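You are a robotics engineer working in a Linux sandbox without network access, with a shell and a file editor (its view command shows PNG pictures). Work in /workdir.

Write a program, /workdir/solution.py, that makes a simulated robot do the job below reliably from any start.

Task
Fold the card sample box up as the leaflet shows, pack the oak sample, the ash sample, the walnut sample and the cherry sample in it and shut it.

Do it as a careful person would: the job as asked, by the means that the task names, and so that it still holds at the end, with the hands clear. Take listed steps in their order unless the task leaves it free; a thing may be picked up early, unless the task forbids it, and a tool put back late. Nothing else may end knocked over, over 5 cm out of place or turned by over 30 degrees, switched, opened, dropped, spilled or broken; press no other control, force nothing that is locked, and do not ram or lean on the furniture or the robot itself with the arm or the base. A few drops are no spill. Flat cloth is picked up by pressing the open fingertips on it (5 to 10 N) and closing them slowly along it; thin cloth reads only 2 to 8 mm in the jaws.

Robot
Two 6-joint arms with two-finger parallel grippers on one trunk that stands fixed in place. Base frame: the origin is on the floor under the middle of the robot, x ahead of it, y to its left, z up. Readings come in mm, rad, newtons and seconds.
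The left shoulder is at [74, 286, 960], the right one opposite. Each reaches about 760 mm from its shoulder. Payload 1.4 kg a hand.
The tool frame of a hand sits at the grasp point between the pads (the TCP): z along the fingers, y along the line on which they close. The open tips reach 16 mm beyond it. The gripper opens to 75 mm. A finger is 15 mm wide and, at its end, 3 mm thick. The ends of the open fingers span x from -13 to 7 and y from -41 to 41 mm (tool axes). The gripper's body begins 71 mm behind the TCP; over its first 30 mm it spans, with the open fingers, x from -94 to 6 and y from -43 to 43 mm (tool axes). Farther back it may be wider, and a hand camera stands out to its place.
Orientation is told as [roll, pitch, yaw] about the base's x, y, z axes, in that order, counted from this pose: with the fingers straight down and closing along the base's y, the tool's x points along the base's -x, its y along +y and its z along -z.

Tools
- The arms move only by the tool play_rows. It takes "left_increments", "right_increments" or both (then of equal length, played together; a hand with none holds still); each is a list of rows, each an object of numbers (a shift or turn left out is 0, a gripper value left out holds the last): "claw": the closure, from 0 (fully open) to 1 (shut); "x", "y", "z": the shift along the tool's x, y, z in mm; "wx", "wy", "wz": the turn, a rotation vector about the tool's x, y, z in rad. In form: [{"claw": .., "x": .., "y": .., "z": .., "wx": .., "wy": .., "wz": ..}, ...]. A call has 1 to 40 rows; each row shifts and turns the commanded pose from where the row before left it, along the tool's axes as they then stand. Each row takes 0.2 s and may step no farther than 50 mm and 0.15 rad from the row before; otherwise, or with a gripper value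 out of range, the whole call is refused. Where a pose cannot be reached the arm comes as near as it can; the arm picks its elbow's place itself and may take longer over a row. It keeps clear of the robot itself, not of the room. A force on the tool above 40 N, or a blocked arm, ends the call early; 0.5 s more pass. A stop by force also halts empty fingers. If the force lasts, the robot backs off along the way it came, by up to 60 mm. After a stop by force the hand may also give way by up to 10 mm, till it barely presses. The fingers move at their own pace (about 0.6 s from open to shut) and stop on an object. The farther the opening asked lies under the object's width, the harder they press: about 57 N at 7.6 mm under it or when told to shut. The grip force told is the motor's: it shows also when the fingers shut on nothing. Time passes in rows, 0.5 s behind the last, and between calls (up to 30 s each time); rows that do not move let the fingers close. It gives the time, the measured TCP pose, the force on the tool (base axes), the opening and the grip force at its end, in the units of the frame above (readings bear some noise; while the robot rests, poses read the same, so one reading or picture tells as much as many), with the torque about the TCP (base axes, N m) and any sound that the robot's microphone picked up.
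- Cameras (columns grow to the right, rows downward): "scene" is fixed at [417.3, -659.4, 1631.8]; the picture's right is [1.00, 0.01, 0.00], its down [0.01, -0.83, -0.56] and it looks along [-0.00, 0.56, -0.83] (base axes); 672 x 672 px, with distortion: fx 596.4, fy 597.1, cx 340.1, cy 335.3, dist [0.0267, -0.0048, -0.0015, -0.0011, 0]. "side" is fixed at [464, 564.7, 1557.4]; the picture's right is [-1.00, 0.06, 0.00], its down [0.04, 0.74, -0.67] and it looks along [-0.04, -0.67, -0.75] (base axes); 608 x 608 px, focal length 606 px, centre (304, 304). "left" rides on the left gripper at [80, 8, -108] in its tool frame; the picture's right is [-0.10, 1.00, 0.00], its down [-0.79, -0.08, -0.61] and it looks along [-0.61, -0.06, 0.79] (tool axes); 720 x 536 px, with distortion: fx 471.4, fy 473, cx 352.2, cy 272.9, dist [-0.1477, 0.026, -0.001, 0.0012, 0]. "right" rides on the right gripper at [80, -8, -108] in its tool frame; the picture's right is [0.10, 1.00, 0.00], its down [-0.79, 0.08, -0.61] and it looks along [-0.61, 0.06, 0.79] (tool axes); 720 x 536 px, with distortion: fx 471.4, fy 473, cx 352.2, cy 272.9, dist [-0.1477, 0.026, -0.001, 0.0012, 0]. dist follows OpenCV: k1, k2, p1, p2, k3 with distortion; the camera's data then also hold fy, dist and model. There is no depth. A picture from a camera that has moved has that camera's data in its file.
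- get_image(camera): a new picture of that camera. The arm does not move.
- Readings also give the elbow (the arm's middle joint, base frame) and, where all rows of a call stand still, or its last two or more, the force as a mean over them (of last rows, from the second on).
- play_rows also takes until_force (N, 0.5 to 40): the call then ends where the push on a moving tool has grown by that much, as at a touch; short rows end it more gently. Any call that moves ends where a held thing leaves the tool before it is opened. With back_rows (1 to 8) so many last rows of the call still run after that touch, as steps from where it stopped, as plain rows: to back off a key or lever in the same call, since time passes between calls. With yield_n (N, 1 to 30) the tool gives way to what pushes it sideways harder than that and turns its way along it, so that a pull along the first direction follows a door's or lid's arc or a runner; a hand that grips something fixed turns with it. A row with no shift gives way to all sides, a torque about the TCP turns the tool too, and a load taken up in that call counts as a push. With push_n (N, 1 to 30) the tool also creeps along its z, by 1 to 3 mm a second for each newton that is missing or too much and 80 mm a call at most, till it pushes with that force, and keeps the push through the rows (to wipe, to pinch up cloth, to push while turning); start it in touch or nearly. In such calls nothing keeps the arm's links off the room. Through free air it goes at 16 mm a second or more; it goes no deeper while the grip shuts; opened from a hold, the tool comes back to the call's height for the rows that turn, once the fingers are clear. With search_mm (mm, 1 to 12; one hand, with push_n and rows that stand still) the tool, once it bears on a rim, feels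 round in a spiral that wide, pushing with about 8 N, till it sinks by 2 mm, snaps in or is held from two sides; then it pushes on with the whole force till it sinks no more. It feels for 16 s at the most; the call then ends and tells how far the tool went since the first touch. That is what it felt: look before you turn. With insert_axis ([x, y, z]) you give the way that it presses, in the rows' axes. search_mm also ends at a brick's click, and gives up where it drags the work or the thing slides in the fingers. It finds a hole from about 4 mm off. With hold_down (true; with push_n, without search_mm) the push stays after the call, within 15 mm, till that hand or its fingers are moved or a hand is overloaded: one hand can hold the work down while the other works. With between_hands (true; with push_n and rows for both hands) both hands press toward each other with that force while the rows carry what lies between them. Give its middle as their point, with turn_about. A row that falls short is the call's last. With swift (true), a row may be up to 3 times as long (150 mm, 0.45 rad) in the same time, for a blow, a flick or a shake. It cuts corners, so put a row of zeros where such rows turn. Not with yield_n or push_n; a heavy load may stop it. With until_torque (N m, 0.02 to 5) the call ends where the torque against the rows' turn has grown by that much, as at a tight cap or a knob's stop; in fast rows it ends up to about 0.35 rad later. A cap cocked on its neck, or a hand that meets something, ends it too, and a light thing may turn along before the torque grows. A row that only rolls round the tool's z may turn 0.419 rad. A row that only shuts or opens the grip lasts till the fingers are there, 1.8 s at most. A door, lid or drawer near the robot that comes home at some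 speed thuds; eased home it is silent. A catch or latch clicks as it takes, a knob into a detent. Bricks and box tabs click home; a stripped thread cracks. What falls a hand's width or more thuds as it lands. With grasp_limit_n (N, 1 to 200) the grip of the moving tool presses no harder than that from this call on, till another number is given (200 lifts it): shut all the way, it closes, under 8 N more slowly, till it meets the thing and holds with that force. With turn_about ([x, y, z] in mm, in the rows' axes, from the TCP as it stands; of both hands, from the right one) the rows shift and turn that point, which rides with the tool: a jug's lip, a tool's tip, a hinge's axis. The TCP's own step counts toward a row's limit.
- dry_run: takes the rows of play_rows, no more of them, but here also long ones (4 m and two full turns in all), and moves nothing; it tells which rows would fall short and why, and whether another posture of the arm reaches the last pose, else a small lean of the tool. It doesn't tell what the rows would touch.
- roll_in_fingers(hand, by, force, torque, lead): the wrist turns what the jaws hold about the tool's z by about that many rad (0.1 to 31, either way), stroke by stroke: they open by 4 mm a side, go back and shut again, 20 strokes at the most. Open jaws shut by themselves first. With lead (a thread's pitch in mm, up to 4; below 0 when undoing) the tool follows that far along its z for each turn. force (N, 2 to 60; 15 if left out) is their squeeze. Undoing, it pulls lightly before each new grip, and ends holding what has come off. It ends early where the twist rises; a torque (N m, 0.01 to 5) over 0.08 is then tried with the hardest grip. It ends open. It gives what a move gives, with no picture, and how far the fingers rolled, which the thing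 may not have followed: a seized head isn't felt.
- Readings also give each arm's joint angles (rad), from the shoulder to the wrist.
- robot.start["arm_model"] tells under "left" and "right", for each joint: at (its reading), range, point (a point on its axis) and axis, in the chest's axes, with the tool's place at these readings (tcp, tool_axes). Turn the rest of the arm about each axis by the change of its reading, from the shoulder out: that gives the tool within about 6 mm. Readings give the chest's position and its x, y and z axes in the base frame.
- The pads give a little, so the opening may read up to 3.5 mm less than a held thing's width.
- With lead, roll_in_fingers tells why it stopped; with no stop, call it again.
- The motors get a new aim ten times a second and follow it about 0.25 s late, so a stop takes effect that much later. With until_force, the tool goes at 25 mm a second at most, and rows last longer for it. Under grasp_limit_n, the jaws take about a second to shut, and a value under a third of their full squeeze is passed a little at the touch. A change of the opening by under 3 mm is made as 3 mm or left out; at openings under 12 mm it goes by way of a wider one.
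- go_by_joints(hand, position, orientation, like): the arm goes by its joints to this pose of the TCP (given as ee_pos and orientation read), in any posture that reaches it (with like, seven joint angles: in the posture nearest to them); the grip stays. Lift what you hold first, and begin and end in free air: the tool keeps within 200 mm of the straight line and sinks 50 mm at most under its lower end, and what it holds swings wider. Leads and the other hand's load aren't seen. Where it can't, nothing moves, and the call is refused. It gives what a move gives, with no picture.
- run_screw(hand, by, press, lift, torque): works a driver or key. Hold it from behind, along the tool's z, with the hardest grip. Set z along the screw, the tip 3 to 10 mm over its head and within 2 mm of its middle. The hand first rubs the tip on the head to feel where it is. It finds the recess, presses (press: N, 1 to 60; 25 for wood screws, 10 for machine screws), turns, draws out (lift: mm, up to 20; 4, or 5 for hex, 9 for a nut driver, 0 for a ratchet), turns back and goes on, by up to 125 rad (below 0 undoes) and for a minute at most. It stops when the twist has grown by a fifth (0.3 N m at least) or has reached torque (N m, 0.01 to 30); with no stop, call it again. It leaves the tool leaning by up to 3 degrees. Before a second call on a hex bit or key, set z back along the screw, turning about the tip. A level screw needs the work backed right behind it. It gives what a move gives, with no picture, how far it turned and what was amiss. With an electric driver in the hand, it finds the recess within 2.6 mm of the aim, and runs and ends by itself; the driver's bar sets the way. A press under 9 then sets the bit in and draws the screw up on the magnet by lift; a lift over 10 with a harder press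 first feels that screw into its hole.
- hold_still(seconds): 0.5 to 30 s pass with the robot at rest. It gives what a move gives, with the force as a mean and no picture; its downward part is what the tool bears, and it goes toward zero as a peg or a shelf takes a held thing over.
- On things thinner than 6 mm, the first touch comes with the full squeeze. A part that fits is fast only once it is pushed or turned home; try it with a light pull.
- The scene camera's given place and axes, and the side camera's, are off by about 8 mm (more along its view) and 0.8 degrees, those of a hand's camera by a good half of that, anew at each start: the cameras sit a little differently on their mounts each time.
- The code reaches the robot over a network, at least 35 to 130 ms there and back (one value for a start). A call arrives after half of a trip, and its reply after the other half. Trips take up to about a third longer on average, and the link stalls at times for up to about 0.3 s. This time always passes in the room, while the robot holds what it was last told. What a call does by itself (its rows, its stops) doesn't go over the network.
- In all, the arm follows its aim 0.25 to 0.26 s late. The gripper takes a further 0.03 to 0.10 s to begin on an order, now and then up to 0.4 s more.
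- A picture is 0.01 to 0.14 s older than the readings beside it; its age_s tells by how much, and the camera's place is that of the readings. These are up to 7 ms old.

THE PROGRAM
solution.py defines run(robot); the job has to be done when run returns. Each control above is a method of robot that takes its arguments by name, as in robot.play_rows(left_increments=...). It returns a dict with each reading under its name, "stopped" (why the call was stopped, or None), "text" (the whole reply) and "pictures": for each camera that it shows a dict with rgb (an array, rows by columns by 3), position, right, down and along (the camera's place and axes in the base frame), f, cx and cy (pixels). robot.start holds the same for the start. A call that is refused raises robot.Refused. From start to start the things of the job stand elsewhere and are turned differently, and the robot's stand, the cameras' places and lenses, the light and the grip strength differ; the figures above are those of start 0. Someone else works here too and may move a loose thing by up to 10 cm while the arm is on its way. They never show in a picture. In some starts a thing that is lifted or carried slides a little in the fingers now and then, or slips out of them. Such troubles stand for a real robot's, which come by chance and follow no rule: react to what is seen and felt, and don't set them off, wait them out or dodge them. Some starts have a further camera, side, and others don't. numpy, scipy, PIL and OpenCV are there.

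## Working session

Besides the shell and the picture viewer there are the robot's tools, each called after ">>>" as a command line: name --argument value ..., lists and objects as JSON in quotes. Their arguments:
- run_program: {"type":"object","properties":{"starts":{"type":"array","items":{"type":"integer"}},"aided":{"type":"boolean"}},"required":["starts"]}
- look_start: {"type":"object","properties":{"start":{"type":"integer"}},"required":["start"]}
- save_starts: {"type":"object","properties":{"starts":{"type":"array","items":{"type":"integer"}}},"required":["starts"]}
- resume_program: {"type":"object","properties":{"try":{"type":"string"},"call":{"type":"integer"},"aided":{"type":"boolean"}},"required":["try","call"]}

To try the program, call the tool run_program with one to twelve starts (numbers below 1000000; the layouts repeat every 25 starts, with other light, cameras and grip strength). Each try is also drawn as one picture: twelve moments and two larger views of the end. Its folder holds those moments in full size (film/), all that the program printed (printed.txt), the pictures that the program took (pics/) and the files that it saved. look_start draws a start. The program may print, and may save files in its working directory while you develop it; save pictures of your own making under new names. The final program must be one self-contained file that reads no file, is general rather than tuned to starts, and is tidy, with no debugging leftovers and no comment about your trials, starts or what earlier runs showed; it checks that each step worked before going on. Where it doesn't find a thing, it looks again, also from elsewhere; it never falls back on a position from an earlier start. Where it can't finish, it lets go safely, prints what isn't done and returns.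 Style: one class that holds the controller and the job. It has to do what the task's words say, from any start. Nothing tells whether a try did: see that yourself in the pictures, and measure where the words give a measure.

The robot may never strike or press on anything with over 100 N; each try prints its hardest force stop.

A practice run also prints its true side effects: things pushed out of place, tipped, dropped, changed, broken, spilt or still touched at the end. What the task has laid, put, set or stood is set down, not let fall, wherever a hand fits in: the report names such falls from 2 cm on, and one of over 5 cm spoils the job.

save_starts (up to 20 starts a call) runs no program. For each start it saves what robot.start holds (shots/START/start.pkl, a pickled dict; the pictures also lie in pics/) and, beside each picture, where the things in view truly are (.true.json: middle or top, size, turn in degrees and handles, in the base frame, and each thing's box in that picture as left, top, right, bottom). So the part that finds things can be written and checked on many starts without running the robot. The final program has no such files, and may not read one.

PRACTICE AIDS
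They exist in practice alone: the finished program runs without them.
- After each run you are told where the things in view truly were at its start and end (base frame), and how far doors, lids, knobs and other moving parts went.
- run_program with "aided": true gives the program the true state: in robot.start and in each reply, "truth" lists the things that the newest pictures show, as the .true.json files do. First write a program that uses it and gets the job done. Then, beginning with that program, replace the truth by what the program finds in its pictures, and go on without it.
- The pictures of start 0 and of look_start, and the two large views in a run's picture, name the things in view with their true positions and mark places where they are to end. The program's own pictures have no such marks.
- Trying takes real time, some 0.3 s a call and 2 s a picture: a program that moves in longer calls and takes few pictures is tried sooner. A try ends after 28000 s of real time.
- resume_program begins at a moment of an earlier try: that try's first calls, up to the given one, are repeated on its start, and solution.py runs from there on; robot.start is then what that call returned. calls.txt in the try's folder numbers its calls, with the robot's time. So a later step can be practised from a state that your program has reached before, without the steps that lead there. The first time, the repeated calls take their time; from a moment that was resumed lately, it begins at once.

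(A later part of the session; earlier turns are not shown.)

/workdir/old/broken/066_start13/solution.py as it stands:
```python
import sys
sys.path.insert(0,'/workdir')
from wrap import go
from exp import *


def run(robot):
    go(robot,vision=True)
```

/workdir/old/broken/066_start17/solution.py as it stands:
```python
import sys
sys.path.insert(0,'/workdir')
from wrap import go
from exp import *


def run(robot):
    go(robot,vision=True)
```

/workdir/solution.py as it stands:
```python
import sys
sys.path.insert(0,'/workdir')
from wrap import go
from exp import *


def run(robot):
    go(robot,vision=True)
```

```bash
cd /workdir && ls src && wc -l src/*.py final.py && cat mk.sh build.sh && ls runs | tail -20 && df -h . | tail -1
```

```text
1_head.py
2_arm.py
3_sight.py
3b_track.py
4_calib.py
5_spot.py
6_survey.py
7_samples.py
8_fold.py
9_job.py
   292 src/1_head.py
   233 src/2_arm.py
   199 src/3_sight.py
    61 src/3b_track.py
    41 src/4_calib.py
    47 src/5_spot.py
   130 src/6_survey.py
   129 src/7_samples.py
   397 src/8_fold.py
   112 src/9_job.py
  1641 final.py
  3282 total
# sh mk.sh 'cls=Exp,cks={..}' : build final.py and write the dev solution.py
cd /workdir && sh build.sh && printf "import sys\nsys.path.insert(0,'/workdir')\nfrom wrap import go\nfrom exp import *\n\n\ndef run(robot):\n    go(robot,$1)\n" > solution.py && cd /tmp && python3 -c "import runpy; runpy.run_path('/workdir/solution.py')['run']" && echo ok
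cd /workdir && cat $(ls src/*.py | LC_ALL=C sort) > final.py
063_start0
064_start1
064_start19
064_start23
064_start4
064_start7
064_start8
065_start27
065_start30
065_start31
066_start0
066_start10
066_start11
066_start14
066_start15
066_start16
066_start27
066_start30
066_start31
066_start9
/dev/vda        252G  5.7G   76G   7% /
```

```bash
cd /workdir && sh mk.sh 'vision=True' && cp final.py final_067.py && cat solution.py
```

```text
ok
import sys
sys.path.insert(0,'/workdir')
from wrap import go
from exp import *


def run(robot):
    go(robot,vision=True)
```

>>> run_program --starts '[27,30,31,0,10,15,13,17]' --aided true

```text
start 27: the program ran to its end; ended at 2013 s after 1216 calls; force stops 0; side effects: none; picture: runs/067_start27/film.png
truly, at the start (base frame, mm): card sample box middle [457.0, -10.0, 741.0], turned 10.0 degrees; oak sample middle [637.0, -257.0, 748.0], turned 111.0 degrees; card sample box inside top [457.0, -9.0, 743.0], turned 10.0 degrees; ash sample middle [428.0, -258.0, 748.0], turned 161.0 degrees; walnut sample middle [479.0, 378.0, 748.0], turned 49.0 degrees; cherry sample middle [379.0, 437.0, 748.0], turned 38.0 degrees; card sample box left lid wing middle [319.0, 168.0, 741.0], turned to 0.0 degrees (shut 90.0, open 0.0); card sample box lid middle [423.0, 183.0, 741.0], turned to 0.0 degrees (shut 90.0, open 0.0); card sample box lid flap middle [407.0, 273.0, 741.0], turned to 0.0 degrees (shut 90.0, open 0.0); card sample box left back ear middle [326.0, 68.0, 741.0], turned to 0.0 degrees (shut 90.0, open 0.0); card sample box back wall middle [440.0, 89.0, 741.0], turned to -0.0 degrees (shut 90.0, open 0.0); card sample box right lid wing middle [526.0, 204.0, 741.0], turned to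 0.0 degrees (shut 90.0, open 0.0); card sample box right back ear middle [553.0, 109.0, 741.0], turned to 0.0 degrees (shut 90.0, open 0.0); card sample box left side middle [343.0, -30.0, 741.0], turned to 0.0 degrees (shut 90.0, open 0.0); card sample box right side middle [571.0, 10.0, 741.0], turned to 0.0 degrees (shut 90.0, open 0.0); card sample box left front ear middle [362.0, -131.0, 741.0], turned to -0.0 degrees (shut 90.0, open 0.0)
truly, at the end (base frame, mm): card sample box middle [393.0, -110.0, 741.0], turned 4.0 degrees; oak sample middle [433.0, -135.0, 751.0], turned 94.0 degrees; card sample box inside top [393.0, -108.0, 743.0], turned 4.0 degrees; ash sample middle [356.0, -137.0, 751.0], turned 93.0 degrees; walnut sample middle [353.0, -77.0, 751.0], turned 92.0 degrees; cherry sample middle [428.0, -76.0, 751.0], turned 93.0 degrees; card sample box wall top middle [398.0, -183.0, 790.0], turned to 87.8 degrees (shut 90.0, open 0.0); card sample box front wall middle [398.0, -186.0, 766.0], turned to 89.4 degrees (shut 90.0, open 0.0); card sample box inner wall middle [397.0, -179.0, 766.0], turned to 91.3 degrees (shut 90.0, open 0.0); card sample box lid flap middle [397.0, -175.0, 763.0], turned to 84.6 degrees (shut 90.0, open 0.0); card sample box lid middle [392.0, -103.0, 786.0], turned to 95.1 degrees (shut 90.0, open 0.0); card sample box left side middle [301.0, -115.0, 766.0], turned to 89.7 degrees (shut 90.0, open 0.0); card sample box left lid wing middle [307.0, -110.0, 768.0], turned to 93.5 degrees (shut 90.0, open 0.0); card sample box right lid wing middle [478.0, -99.0, 768.0], turned to 95.0 degrees (shut 90.0, open 0.0); card sample box right side middle [484.0, -104.0, 766.0], turned to 89.7 degrees (shut 90.0, open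 0.0); card sample box back wall middle [388.0, -32.0, 766.0], turned to 87.6 degrees (shut 90.0, open 0.0)
truly, parts that move: card sample box left lid wing turns from 90 (shut) to 0 (open) degrees: 0 at the start, 0 to 169.1 on the way, 93.5 at the end; card sample box lid turns from 90 (shut) to 0 (open) degrees: 0 at the start, -0.2 to 95.1 on the way, 95.1 at the end; card sample box lid flap turns from 90 (shut) to 0 (open) degrees: 0 at the start, 0 to 110.4 on the way, 84.6 at the end; card sample box left back ear turns from 90 (shut) to 0 (open) degrees: 0 at the start, -38 to 158.5 on the way, 89.5 at the end; card sample box back wall turns from 90 (shut) to 0 (open) degrees: -0 at the start, -0.1 to 90.5 on the way, 87.6 at the end; card sample box right lid wing turns from 90 (shut) to 0 (open) degrees: 0 at the start, 0 to 172 on the way, 95 at the end; card sample box right back ear turns from 90 (shut) to 0 (open) degrees: 0 at the start, -16.6 to 152.4 on the way, 89.5 at the end; card sample box left side turns from 90 (shut) to 0 (open) degrees: 0 at the start, 0 to 149.5 on the way, 89.7 at the end
shutting the box

start 30: the program ran to its end; ended at 1953 s after 1217 calls; force stops 0; side effects: none; picture: runs/067_start30/film.png
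truly, at the start (base frame, mm): card sample box middle [461.0, -126.0, 741.0], turned -27.0 degrees; oak sample middle [586.0, -474.0, 748.0], turned 112.0 degrees; card sample box inside top [462.0, -125.0, 743.0], turned -27.0 degrees; ash sample middle [533.0, -375.0, 748.0], turned 38.0 degrees; walnut sample middle [405.0, 203.0, 748.0], turned 171.0 degrees; cherry sample middle [630.0, 284.0, 748.0], turned -57.0 degrees; card sample box left back ear middle [403.0, 15.0, 741.0], turned to 0.0 degrees (shut 90.0, open 0.0); card sample box left side middle [358.0, -74.0, 741.0], turned to 0.0 degrees (shut 90.0, open 0.0); card sample box left lid wing middle [457.0, 99.0, 741.0], turned to 0.0 degrees (shut 90.0, open 0.0); card sample box left front ear middle [312.0, -166.0, 741.0], turned to -0.0 degrees (shut 90.0, open 0.0); card sample box wall top middle [404.0, -241.0, 741.0], turned to -0.0 degrees (shut 90.0, open 0.0); card sample box inner wall middle [392.0, -265.0, 741.0], turned to 0.0 degrees (shut 90.0, open 0.0); card sample box front wall middle [416.0, -216.0, 741.0], turned to -0.0 degrees (shut 90.0, open 0.0); card sample box back wall middle [507.0, -36.0, 741.0], turned to -0.0 degrees (shut 90.0, open 0.0); card sample box lid middle [550.0, 49.0, 741.0], turned to 0.0 degrees (shut 90.0, open 0.0); card sample box right front ear middle [518.0, -270.0, 741.0], turned to -0.0 degrees (shut 90.0, open 0.0)
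truly, at the end (base frame, mm): card sample box middle [393.0, -100.0, 741.0], turned 5.0 degrees; oak sample middle [434.0, -126.0, 751.0], turned 97.0 degrees; card sample box inside top [393.0, -99.0, 743.0], turned 5.0 degrees; ash sample middle [357.0, -130.0, 751.0], turned 95.0 degrees; walnut sample middle [353.0, -74.0, 751.0], turned 94.0 degrees; cherry sample middle [432.0, -67.0, 751.0], turned -87.0 degrees; card sample box wall top middle [400.0, -174.0, 790.0], turned to 88.2 degrees (shut 90.0, open 0.0); card sample box front wall middle [400.0, -177.0, 766.0], turned to 89.4 degrees (shut 90.0, open 0.0); card sample box inner wall middle [399.0, -170.0, 766.0], turned to 91.0 degrees (shut 90.0, open 0.0); card sample box lid flap middle [399.0, -165.0, 764.0], turned to 84.7 degrees (shut 90.0, open 0.0); card sample box lid middle [393.0, -93.0, 786.0], turned to 94.9 degrees (shut 90.0, open 0.0); card sample box left side middle [302.0, -108.0, 766.0], turned to 89.7 degrees (shut 90.0, open 0.0); card sample box back wall middle [387.0, -23.0, 766.0], turned to 87.6 degrees (shut 90.0, open 0.0); card sample box left lid wing middle [309.0, -103.0, 768.0], turned to 97.1 degrees (shut 90.0, open 0.0); card sample box left back ear middle [323.0, -33.0, 766.0], turned to 89.4 degrees (shut 90.0, open 0.0); card sample box right back ear middle [451.0, -22.0, 766.0], turned to 89.5 degrees (shut 90.0, open 0.0)
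truly, parts that move: card sample box left back ear turns from 90 (shut) to 0 (open) degrees: 0 at the start, -73.7 to 158.6 on the way, 89.4 at the end; card sample box left side turns from 90 (shut) to 0 (open) degrees: 0 at the start, 0 to 159.7 on the way, 89.7 at the end; card sample box left lid wing turns from 90 (shut) to 0 (open) degrees: 0 at the start, 0 to 172 on the way, 97.1 at the end; card sample box left front ear turns from 90 (shut) to 0 (open) degrees: -0 at the start, -73.7 to 159.4 on the way, 89.6 at the end; card sample box wall top turns from 90 (shut) to 0 (open) degrees: -0 at the start, -0.5 to 89.4 on the way, 88.2 at the end; card sample box inner wall turns from 90 (shut) to 0 (open) degrees: 0 at the start, 0 to 131.3 on the way, 91 at the end; card sample box front wall turns from 90 (shut) to 0 (open) degrees: -0 at the start, -0.1 to 90.6 on the way, 89.4 at the end; card sample box back wall turns from 90 (shut) to 0 (open) degrees: -0 at the start, -0.1 to 90.5 on the way, 87.6 at the end
shutting the box

start 31: the program ran to its end; ended at 1808 s after 1115 calls; force stops 0; side effects: none; picture: runs/067_start31/film.png
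truly, at the start (base frame, mm): card sample box middle [391.0, -31.0, 741.0], turned -6.0 degrees; oak sample middle [589.0, -332.0, 748.0], turned 140.0 degrees; card sample box inside top [391.0, -29.0, 743.0], turned -6.0 degrees; ash sample middle [398.0, -295.0, 748.0], turned 46.0 degrees; walnut sample middle [460.0, 360.0, 748.0], turned 170.0 degrees; cherry sample middle [354.0, 374.0, 748.0], turned -96.0 degrees; card sample box left front ear middle [265.0, -120.0, 741.0], turned to -0.0 degrees (shut 90.0, open 0.0); card sample box left lid wing middle [307.0, 179.0, 741.0], turned to 0.0 degrees (shut 90.0, open 0.0); card sample box left back ear middle [287.0, 81.0, 741.0], turned to 0.0 degrees (shut 90.0, open 0.0); card sample box left side middle [276.0, -18.0, 741.0], turned to 0.0 degrees (shut 90.0, open 0.0); card sample box lid middle [412.0, 165.0, 741.0], turned to 0.0 degrees (shut 90.0, open 0.0); card sample box front wall middle [380.0, -131.0, 741.0], turned to -0.0 degrees (shut 90.0, open 0.0); card sample box wall top middle [377.0, -158.0, 741.0], turned to -0.0 degrees (shut 90.0, open 0.0); card sample box back wall middle [401.0, 70.0, 741.0], turned to -0.0 degrees (shut 90.0, open 0.0); card sample box inner wall middle [375.0, -185.0, 741.0], turned to 0.0 degrees (shut 90.0, open 0.0); card sample box lid flap middle [421.0, 255.0, 741.0], turned to 0.0 degrees (shut 90.0, open 0.0)
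truly, at the end (base frame, mm): card sample box middle [388.0, -102.0, 741.0], turned 3.0 degrees; oak sample middle [427.0, -124.0, 751.0], turned 92.0 degrees; ash sample middle [352.0, -129.0, 751.0], turned 93.0 degrees; walnut sample middle [347.0, -70.0, 751.0], turned 91.0 degrees; cherry sample middle [424.0, -68.0, 751.0], turned -88.0 degrees; card sample box wall top middle [392.0, -176.0, 790.0], turned to 88.1 degrees (shut 90.0, open 0.0); card sample box front wall middle [392.0, -179.0, 766.0], turned to 89.4 degrees (shut 90.0, open 0.0); card sample box inner wall middle [392.0, -172.0, 766.0], turned to 91.0 degrees (shut 90.0, open 0.0); card sample box left front ear middle [330.0, -179.0, 766.0], turned to 89.6 degrees (shut 90.0, open 0.0); card sample box lid flap middle [392.0, -167.0, 763.0], turned to 84.7 degrees (shut 90.0, open 0.0); card sample box right front ear middle [454.0, -172.0, 766.0], turned to 89.6 degrees (shut 90.0, open 0.0); card sample box lid middle [388.0, -95.0, 786.0], turned to 95.0 degrees (shut 90.0, open 0.0); card sample box back wall middle [384.0, -25.0, 766.0], turned to 87.5 degrees (shut 90.0, open 0.0); card sample box left side middle [297.0, -107.0, 766.0], turned to 89.7 degrees (shut 90.0, open 0.0); card sample box left lid wing middle [302.0, -102.0, 768.0], turned to 93.2 degrees (shut 90.0, open 0.0); card sample box left back ear middle [320.0, -32.0, 766.0], turned to 89.4 degrees (shut 90.0, open 0.0)
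truly, parts that move: card sample box left front ear turns from 90 (shut) to 0 (open) degrees: -0 at the start, -34.4 to 158.2 on the way, 89.6 at the end; card sample box left lid wing turns from 90 (shut) to 0 (open) degrees: 0 at the start, 0 to 167.2 on the way, 93.2 at the end; card sample box left back ear turns from 90 (shut) to 0 (open) degrees: 0 at the start, -34.4 to 156.8 on the way, 89.4 at the end; card sample box left side turns from 90 (shut) to 0 (open) degrees: 0 at the start, 0 to 148.9 on the way, 89.7 at the end; card sample box lid turns from 90 (shut) to 0 (open) degrees: 0 at the start, -0.2 to 95.1 on the way, 95 at the end; card sample box front wall turns from 90 (shut) to 0 (open) degrees: -0 at the start, -0.1 to 94.1 on the way, 89.4 at the end; card sample box wall top turns from 90 (shut) to 0 (open) degrees: -0 at the start, -0.4 to 89.3 on the way, 88.1 at the end; card sample box back wall turns from 90 (shut) to 0 (open) degrees: -0 at the start, -0.1 to 90.5 on the way, 87.5 at the end
shutting the box

start 0: the program ran to its end; ended at 1972 s after 1209 calls; force stops 0; side effects: none; picture: runs/067_start0/film.png
truly, at the start (base frame, mm): card sample box middle [395.0, -117.0, 741.0], turned -24.0 degrees; oak sample middle [530.0, -312.0, 748.0], turned 42.0 degrees; card sample box inside top [396.0, -116.0, 743.0], turned -24.0 degrees; ash sample middle [514.0, -468.0, 748.0], turned -172.0 degrees; walnut sample middle [365.0, 234.0, 748.0], turned -86.0 degrees; cherry sample middle [460.0, 254.0, 748.0], turned -89.0 degrees; card sample box left back ear middle [329.0, 21.0, 741.0], turned to 0.0 degrees (shut 90.0, open 0.0); card sample box left lid wing middle [379.0, 108.0, 741.0],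 turned to 0.0 degrees (shut 90.0, open 0.0); card sample box left side middle [289.0, -71.0, 741.0], turned to 0.0 degrees (shut 90.0, open 0.0); card sample box back wall middle [435.0, -25.0, 741.0], turned to -0.0 degrees (shut 90.0, open 0.0); card sample box lid middle [474.0, 62.0, 741.0], turned to 0.0 degrees (shut 90.0, open 0.0); card sample box left front ear middle [248.0, -165.0, 741.0], turned to -0.0 degrees (shut 90.0, open 0.0); card sample box lid flap middle [510.0, 146.0, 741.0], turned to 0.0 degrees (shut 90.0, open 0.0); card sample box front wall middle [354.0, -210.0, 741.0], turned to -0.0 degrees (shut 90.0, open 0.0); card sample box inner wall middle [332.0, -259.0, 741.0], turned to 0.0 degrees (shut 90.0, open 0.0); card sample box right back ear middle [541.0, -72.0, 741.0], turned to 0.0 degrees (shut 90.0, open 0.0)
truly, at the end (base frame, mm): card sample box middle [395.0, -109.0, 741.0], turned 5.0 degrees; oak sample middle [434.0, -134.0, 751.0], turned 96.0 degrees; card sample box inside top [395.0, -108.0, 743.0], turned 5.0 degrees; ash sample middle [356.0, -136.0, 751.0], turned -85.0 degrees; card sample box wall top middle [401.0, -183.0, 790.0], turned to 88.8 degrees (shut 90.0, open 0.0); card sample box front wall middle [401.0, -186.0, 766.0], turned to 89.4 degrees (shut 90.0, open 0.0); card sample box left front ear middle [339.0, -187.0, 766.0], turned to 89.6 degrees (shut 90.0, open 0.0); card sample box inner wall middle [400.0, -179.0, 766.0], turned to 90.3 degrees (shut 90.0, open 0.0); card sample box lid flap middle [400.0, -174.0, 765.0], turned to 85.2 degrees (shut 90.0, open 0.0); card sample box right front ear middle [463.0, -177.0, 766.0], turned to 89.6 degrees (shut 90.0, open 0.0); card sample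 box lid middle [394.0, -102.0, 787.0], turned to 94.5 degrees (shut 90.0, open 0.0); card sample box left side middle [303.0, -117.0, 766.0], turned to 89.7 degrees (shut 90.0, open 0.0); card sample box left lid wing middle [309.0, -112.0, 769.0], turned to 93.3 degrees (shut 90.0, open 0.0); card sample box back wall middle [388.0, -32.0, 766.0], turned to 87.5 degrees (shut 90.0, open 0.0); card sample box right lid wing middle [479.0, -98.0, 769.0], turned to 97.2 degrees (shut 90.0, open 0.0); card sample box right side middle [486.0, -102.0, 766.0], turned to 89.7 degrees (shut 90.0, open 0.0)
truly, parts that move: card sample box left back ear turns from 90 (shut) to 0 (open) degrees: 0 at the start, -33.6 to 155.6 on the way, 89.4 at the end; card sample box left lid wing turns from 90 (shut) to 0 (open) degrees: 0 at the start, 0 to 171.1 on the way, 93.3 at the end; card sample box left side turns from 90 (shut) to 0 (open) degrees: 0 at the start, 0 to 148.4 on the way, 89.7 at the end; card sample box back wall turns from 90 (shut) to 0 (open) degrees: -0 at the start, -0.1 to 90.5 on the way, 87.5 at the end; card sample box lid turns from 90 (shut) to 0 (open) degrees: 0 at the start, -0.3 to 95.1 on the way, 94.5 at the end; card sample box left front ear turns from 90 (shut) to 0 (open) degrees: -0 at the start, -33.7 to 159.8 on the way, 89.6 at the end; card sample box lid flap turns from 90 (shut) to 0 (open) degrees: 0 at the start, 0 to 113.7 on the way, 85.2 at the end; card sample box front wall turns from 90 (shut) to 0 (open) degrees: -0 at the start, -0.1 to 90.6 on the way, 89.4 at the end
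shutting the box

start 10: the program ran to its end; ended at 1919 s after 1175 calls; force stops 0; side effects: none; picture: runs/067_start10/film.png
truly, at the start (base frame, mm): card sample box middle [463.0, -30.0, 741.0], turned -14.0 degrees; oak sample middle [412.0, -383.0, 748.0], turned -138.0 degrees; card sample box inside top [463.0, -28.0, 743.0], turned -14.0 degrees; ash sample middle [717.0, -310.0, 748.0], turned 111.0 degrees; walnut sample middle [605.0, 448.0, 748.0], turned -19.0 degrees; cherry sample middle [465.0, 336.0, 748.0], turned -115.0 degrees; card sample box left front ear middle [326.0, -101.0, 741.0], turned to -0.0 degrees (shut 90.0, open 0.0); card sample box left side middle [351.0, -1.0, 741.0], turned to 0.0 degrees (shut 90.0, open 0.0); card sample box front wall middle [438.0, -127.0, 741.0], turned to -0.0 degrees (shut 90.0, open 0.0); card sample box wall top middle [431.0, -154.0, 741.0], turned to -0.0 degrees (shut 90.0, open 0.0); card sample box left back ear middle [375.0, 96.0, 741.0], turned to 0.0 degrees (shut 90.0, open 0.0); card sample box inner wall middle [425.0, -180.0, 741.0], turned to 0.0 degrees (shut 90.0, open 0.0); card sample box left lid wing middle [409.0, 189.0, 741.0], turned to 0.0 degrees (shut 90.0, open 0.0); card sample box back wall middle [487.0, 68.0, 741.0], turned to -0.0 degrees (shut 90.0, open 0.0); card sample box lid middle [511.0, 161.0, 741.0], turned to 0.0 degrees (shut 90.0, open 0.0); card sample box right front ear middle [550.0, -157.0, 741.0], turned to -0.0 degrees (shut 90.0, open 0.0)
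truly, at the end (base frame, mm): card sample box middle [400.0, -116.0, 741.0], turned 6.0 degrees; oak sample middle [440.0, -140.0, 751.0], turned -83.0 degrees; card sample box inside top [400.0, -114.0, 743.0], turned 6.0 degrees; ash sample middle [365.0, -143.0, 751.0], turned 96.0 degrees; walnut sample middle [356.0, -86.0, 751.0], turned -84.0 degrees; cherry sample middle [432.0, -79.0, 751.0], turned -86.0 degrees; card sample box wall top middle [407.0, -189.0, 790.0], turned to 88.0 degrees (shut 90.0, open 0.0); card sample box front wall middle [408.0, -192.0, 766.0], turned to 89.4 degrees (shut 90.0, open 0.0); card sample box inner wall middle [407.0, -185.0, 766.0], turned to 91.2 degrees (shut 90.0, open 0.0); card sample box lid flap middle [406.0, -180.0, 764.0], turned to 84.8 degrees (shut 90.0, open 0.0); card sample box lid middle [399.0, -109.0, 786.0], turned to 94.9 degrees (shut 90.0, open 0.0); card sample box left side middle [309.0, -125.0, 766.0], turned to 89.7 degrees (shut 90.0, open 0.0); card sample box left lid wing middle [314.0, -119.0, 768.0], turned to 93.0 degrees (shut 90.0, open 0.0); card sample box right lid wing middle [485.0, -102.0, 768.0], turned to 93.3 degrees (shut 90.0, open 0.0); card sample box right side middle [491.0, -106.0, 766.0], turned to 89.7 degrees (shut 90.0, open 0.0); card sample box back wall middle [392.0, -38.0, 766.0], turned to 87.5 degrees (shut 90.0, open 0.0)
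truly, parts that move: card sample box left front ear turns from 90 (shut) to 0 (open) degrees: -0 at the start, -27 to 164.7 on the way, 89.6 at the end; card sample box left side turns from 90 (shut) to 0 (open) degrees: 0 at the start, 0 to 146.4 on the way, 89.7 at the end; card sample box front wall turns from 90 (shut) to 0 (open) degrees: -0 at the start, -0.1 to 90.6 on the way, 89.4 at the end; card sample box wall top turns from 90 (shut) to 0 (open) degrees: -0 at the start, -0.6 to 89.2 on the way, 88 at the end; card sample box left back ear turns from 90 (shut) to 0 (open) degrees: 0 at the start, -26.9 to 154.9 on the way, 89.4 at the end; card sample box inner wall turns from 90 (shut) to 0 (open) degrees: 0 at the start, 0 to 127.9 on the way, 91.2 at the end; card sample box left lid wing turns from 90 (shut) to 0 (open) degrees: 0 at the start, 0 to 166.9 on the way, 93 at the end; card sample box back wall turns from 90 (shut) to 0 (open) degrees: -0 at the start, -0.4 to 90.5 on the way, 87.5 at the end
shutting the box

start 15: the program ran to its end; ended at 2025 s after 1219 calls; force stops 0; side effects: none; picture: runs/067_start15/film.png
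truly, at the start (base frame, mm): card sample box middle [458.0, 7.0, 741.0], turned -28.0 degrees; oak sample middle [333.0, -243.0, 748.0], turned -31.0 degrees; card sample box inside top [459.0, 8.0, 743.0], turned -28.0 degrees; ash sample middle [532.0, -269.0, 748.0], turned -15.0 degrees; walnut sample middle [474.0, 372.0, 748.0], turned 8.0 degrees; cherry sample middle [439.0, 495.0, 748.0], turned 17.0 degrees; card sample box left front ear middle [308.0, -29.0, 741.0], turned to -0.0 degrees (shut 90.0, open 0.0); card sample box left back ear middle [403.0, 150.0, 741.0], turned to 0.0 degrees (shut 90.0, open 0.0); card sample box left lid wing middle [459.0, 232.0, 741.0], turned to 0.0 degrees (shut 90.0, open 0.0); card sample box inner wall middle [385.0, -130.0, 741.0], turned to 0.0 degrees (shut 90.0, open 0.0); card sample box wall top middle [398.0, -106.0, 741.0], turned to -0.0 degrees (shut 90.0, open 0.0); card sample box left side middle [356.0, 61.0, 741.0], turned to 0.0 degrees (shut 90.0, open 0.0); card sample box front wall middle [411.0, -82.0, 741.0], turned to -0.0 degrees (shut 90.0, open 0.0); card sample box back wall middle [505.0, 96.0, 741.0], turned to -0.0 degrees (shut 90.0, open 0.0); card sample box lid middle [550.0, 180.0, 741.0], turned to 0.0 degrees (shut 90.0, open 0.0); card sample box right front ear middle [512.0, -138.0, 741.0], turned to -0.0 degrees (shut 90.0, open 0.0)
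truly, at the end (base frame, mm): card sample box middle [396.0, -97.0, 741.0], turned 3.0 degrees; oak sample middle [436.0, -119.0, 751.0], turned 94.0 degrees; card sample box inside top [396.0, -95.0, 743.0], turned 3.0 degrees; card sample box wall top middle [400.0, -171.0, 790.0], turned to 88.2 degrees (shut 90.0, open 0.0); card sample box front wall middle [400.0, -174.0, 766.0], turned to 89.4 degrees (shut 90.0, open 0.0); card sample box inner wall middle [399.0, -167.0, 766.0], turned to 90.9 degrees (shut 90.0, open 0.0); card sample box left front ear middle [337.0, -174.0, 766.0], turned to 89.6 degrees (shut 90.0, open 0.0); card sample box lid middle [395.0, -90.0, 787.0], turned to 94.8 degrees (shut 90.0, open 0.0); card sample box left side middle [304.0, -102.0, 766.0], turned to 89.7 degrees (shut 90.0, open 0.0); card sample box left lid wing middle [309.0, -97.0, 768.0], turned to 91.5 degrees (shut 90.0, open 0.0); card sample box back wall middle [392.0, -20.0, 766.0], turned to 87.5 degrees (shut 90.0, open 0.0); card sample box left back ear middle [327.0, -27.0, 766.0], turned to 89.4 degrees (shut 90.0, open 0.0); card sample box right lid wing middle [481.0, -88.0, 768.0], turned to 93.2 degrees (shut 90.0, open 0.0); card sample box right side middle [487.0, -92.0, 766.0], turned to 89.7 degrees (shut 90.0, open 0.0); card sample box right back ear middle [456.0, -20.0, 766.0], turned to 89.4 degrees (shut 90.0, open 0.0)
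truly, parts that move: card sample box left front ear turns from 90 (shut) to 0 (open) degrees: -0 at the start, -34.3 to 160.4 on the way, 89.6 at the end; card sample box left back ear turns from 90 (shut) to 0 (open) degrees: 0 at the start, -34.3 to 158.1 on the way, 89.4 at the end; card sample box left lid wing turns from 90 (shut) to 0 (open) degrees: 0 at the start, 0 to 166.4 on the way, 91.5 at the end; card sample box inner wall turns from 90 (shut) to 0 (open) degrees: 0 at the start, 0 to 127.9 on the way, 90.9 at the end; card sample box wall top turns from 90 (shut) to 0 (open) degrees: -0 at the start, -0.5 to 89.5 on the way, 88.2 at the end; card sample box left side turns from 90 (shut) to 0 (open) degrees: 0 at the start, 0 to 148.5 on the way, 89.7 at the end; card sample box front wall turns from 90 (shut) to 0 (open) degrees: -0 at the start, -0.1 to 90.6 on the way, 89.4 at the end; card sample box back wall turns from 90 (shut) to 0 (open) degrees: -0 at the start, -0.1 to 90.5 on the way, 87.5 at the end
shutting the box

start 13: the program ran to its end; ended at 2001 s after 1190 calls; force stops 0; side effects: none; picture: runs/067_start13/film.png
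truly, at the start (base frame, mm): card sample box middle [463.0, 20.0, 741.0], turned -7.0 degrees; oak sample middle [492.0, -314.0, 748.0], turned 80.0 degrees; card sample box inside top [463.0, 22.0, 743.0], turned -7.0 degrees; ash sample middle [580.0, -331.0, 748.0], turned 22.0 degrees; walnut sample middle [450.0, 513.0, 748.0], turned 146.0 degrees; cherry sample middle [644.0, 311.0, 748.0], turned -39.0 degrees; card sample box lid flap middle [496.0, 306.0, 741.0], turned to 0.0 degrees (shut 90.0, open 0.0); card sample box left lid wing middle [381.0, 231.0, 741.0], turned to 0.0 degrees (shut 90.0, open 0.0); card sample box inner wall middle [445.0, -134.0, 741.0], turned to 0.0 degrees (shut 90.0, open 0.0); card sample box lid middle [485.0, 215.0, 741.0], turned to 0.0 degrees (shut 90.0, open 0.0); card sample box wall top middle [448.0, -107.0, 741.0], turned to -0.0 degrees (shut 90.0, open 0.0); card sample box left front ear middle [336.0, -68.0, 741.0], turned to -0.0 degrees (shut 90.0, open 0.0)
truly, at the end (base frame, mm): card sample box middle [391.0, -105.0, 741.0], turned 5.0 degrees; oak sample middle [431.0, -128.0, 751.0], turned 94.0 degrees; card sample box inside top [391.0, -104.0, 743.0], turned 5.0 degrees; ash sample middle [353.0, -136.0, 751.0], turned 95.0 degrees; walnut sample middle [349.0, -75.0, 751.0], turned 94.0 degrees; cherry sample middle [424.0, -69.0, 751.0], turned 94.0 degrees; card sample box wall top middle [397.0, -179.0, 790.0], turned to 87.2 degrees (shut 90.0, open 0.0); card sample box front wall middle [397.0, -182.0, 766.0], turned to 89.4 degrees (shut 90.0, open 0.0); card sample box inner wall middle [397.0, -175.0, 766.0], turned to 92.0 degrees (shut 90.0, open 0.0); card sample box lid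 flap middle [396.0, -170.0, 763.0], turned to 84.6 degrees (shut 90.0, open 0.0); card sample box lid middle [390.0, -98.0, 786.0], turned to 95.1 degrees (shut 90.0, open 0.0); card sample box left side middle [300.0, -113.0, 766.0], turned to 89.7 degrees (shut 90.0, open 0.0); card sample box left lid wing middle [305.0, -107.0, 768.0], turned to 93.6 degrees (shut 90.0, open 0.0); card sample box back wall middle [385.0, -28.0, 766.0], turned to 87.6 degrees (shut 90.0, open 0.0); card sample box right lid wing middle [475.0, -93.0, 768.0], turned to 95.6 degrees (shut 90.0, open 0.0); card sample box left back ear middle [320.0, -37.0, 766.0], turned to 89.5 degrees (shut 90.0, open 0.0)
truly, parts that move: card sample box lid flap turns from 90 (shut) to 0 (open) degrees: 0 at the start, 0 to 113.1 on the way, 84.6 at the end; card sample box left lid wing turns from 90 (shut) to 0 (open) degrees: 0 at the start, 0 to 167.9 on the way, 93.6 at the end; card sample box inner wall turns from 90 (shut) to 0 (open) degrees: 0 at the start, 0 to 129.2 on the way, 92 at the end; card sample box lid turns from 90 (shut) to 0 (open) degrees: 0 at the start, 0 to 95.1 on the way, 95.1 at the end; card sample box wall top turns from 90 (shut) to 0 (open) degrees: -0 at the start, -0.6 to 89 on the way, 87.2 at the end; card sample box left front ear turns from 90 (shut) to 0 (open) degrees: -0 at the start, -73.8 to 160.6 on the way, 89.6 at the end; card sample box left back ear turns from 90 (shut) to 0 (open) degrees: 0 at the start, -73.8 to 160.2 on the way, 89.5 at the end; card sample box back wall turns from 90 (shut) to 0 (open) degrees: -0 at the start, -0.1 to 90.5 on the way, 87.6 at the end
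shutting the box

start 17: the program ran to its end; ended at 1855 s after 1114 calls; force stops 0; side effects: none; picture: runs/067_start17/film.png
truly, at the start (base frame, mm): card sample box middle [445.0, -144.0, 741.0], turned 20.0 degrees; oak sample middle [361.0, -535.0, 748.0], turned -30.0 degrees; card sample box inside top [445.0, -143.0, 743.0], turned 20.0 degrees; ash sample middle [480.0, -516.0, 748.0], turned -2.0 degrees; walnut sample middle [485.0, 396.0, 748.0], turned -68.0 degrees; cherry sample middle [433.0, 237.0, 748.0], turned 118.0 degrees; card sample box left front ear middle [372.0, -280.0, 741.0], turned to -0.0 degrees (shut 90.0, open 0.0); card sample box inner wall middle [499.0, -290.0, 741.0], turned to 0.0 degrees (shut 90.0, open 0.0); card sample box wall top middle [489.0, -265.0, 741.0], turned to -0.0 degrees (shut 90.0, open 0.0); card sample box front wall middle [480.0, -239.0, 741.0], turned to -0.0 degrees (shut 90.0, open 0.0); card sample box left side middle [337.0, -184.0, 741.0], turned to 0.0 degrees (shut 90.0, open 0.0); card sample box left lid wing middle [277.0, 6.0, 741.0], turned to 0.0 degrees (shut 90.0, open 0.0); card sample box lid middle [377.0, 40.0, 741.0], turned to 0.0 degrees (shut 90.0, open 0.0); card sample box lid flap middle [346.0, 125.0, 741.0], turned to 0.0 degrees (shut 90.0, open 0.0); card sample box left back ear middle [302.0, -90.0, 741.0], turned to 0.0 degrees (shut 90.0, open 0.0); card sample box back wall middle [410.0, -50.0, 741.0], turned to -0.0 degrees (shut 90.0, open 0.0)
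truly, at the end (base frame, mm): card sample box middle [394.0, -112.0, 741.0], turned 5.0 degrees; oak sample middle [434.0, -140.0, 751.0], turned 96.0 degrees; card sample box inside top [394.0, -111.0, 743.0], turned 5.0 degrees; ash sample middle [356.0, -141.0, 751.0], turned 95.0 degrees; walnut sample middle [353.0, -85.0, 751.0], turned -84.0 degrees; cherry sample middle [427.0, -80.0, 751.0], turned 94.0 degrees; card sample box wall top middle [400.0, -186.0, 790.0], turned to 87.8 degrees (shut 90.0, open 0.0); card sample box front wall middle [400.0, -189.0, 766.0], turned to 89.4 degrees (shut 90.0, open 0.0); card sample box left front ear middle [338.0, -191.0, 766.0], turned to 89.6 degrees (shut 90.0, open 0.0); card sample box inner wall middle [400.0, -182.0, 766.0], turned to 91.3 degrees (shut 90.0, open 0.0); card sample box lid flap middle [399.0, -177.0, 763.0], turned to 84.6 degrees (shut 90.0, open 0.0); card sample box right front ear middle [462.0, -180.0, 766.0], turned to 89.6 degrees (shut 90.0, open 0.0); card sample box lid middle [393.0, -105.0, 786.0], turned to 95.0 degrees (shut 90.0, open 0.0); card sample box left side middle [302.0, -120.0, 766.0], turned to 89.7 degrees (shut 90.0, open 0.0); card sample box left lid wing middle [308.0, -115.0, 768.0], turned to 95.4 degrees (shut 90.0, open 0.0); card sample box back wall middle [387.0, -35.0, 766.0], turned to 87.6 degrees (shut 90.0, open 0.0)
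truly, parts that move: card sample box left front ear turns from 90 (shut) to 0 (open) degrees: -0 at the start, -28.3 to 166.6 on the way, 89.6 at the end; card sample box inner wall turns from 90 (shut) to 0 (open) degrees: 0 at the start, 0 to 128.1 on the way, 91.3 at the end; card sample box wall top turns from 90 (shut) to 0 (open) degrees: -0 at the start, -0.5 to 89.1 on the way, 87.8 at the end; card sample box front wall turns from 90 (shut) to 0 (open) degrees: -0 at the start, -0.1 to 90.6 on the way, 89.4 at the end; card sample box left side turns from 90 (shut) to 0 (open) degrees: 0 at the start, 0 to 147.1 on the way, 89.7 at the end; card sample box left lid wing turns from 90 (shut) to 0 (open) degrees: 0 at the start, 0 to 169.5 on the way, 95.4 at the end; card sample box lid turns from 90 (shut) to 0 (open) degrees: 0 at the start, -0.3 to 95 on the way, 95 at the end; card sample box lid flap turns from 90 (shut) to 0 (open) degrees: 0 at the start, 0 to 113 on the way, 84.6 at the end
shutting the box
```

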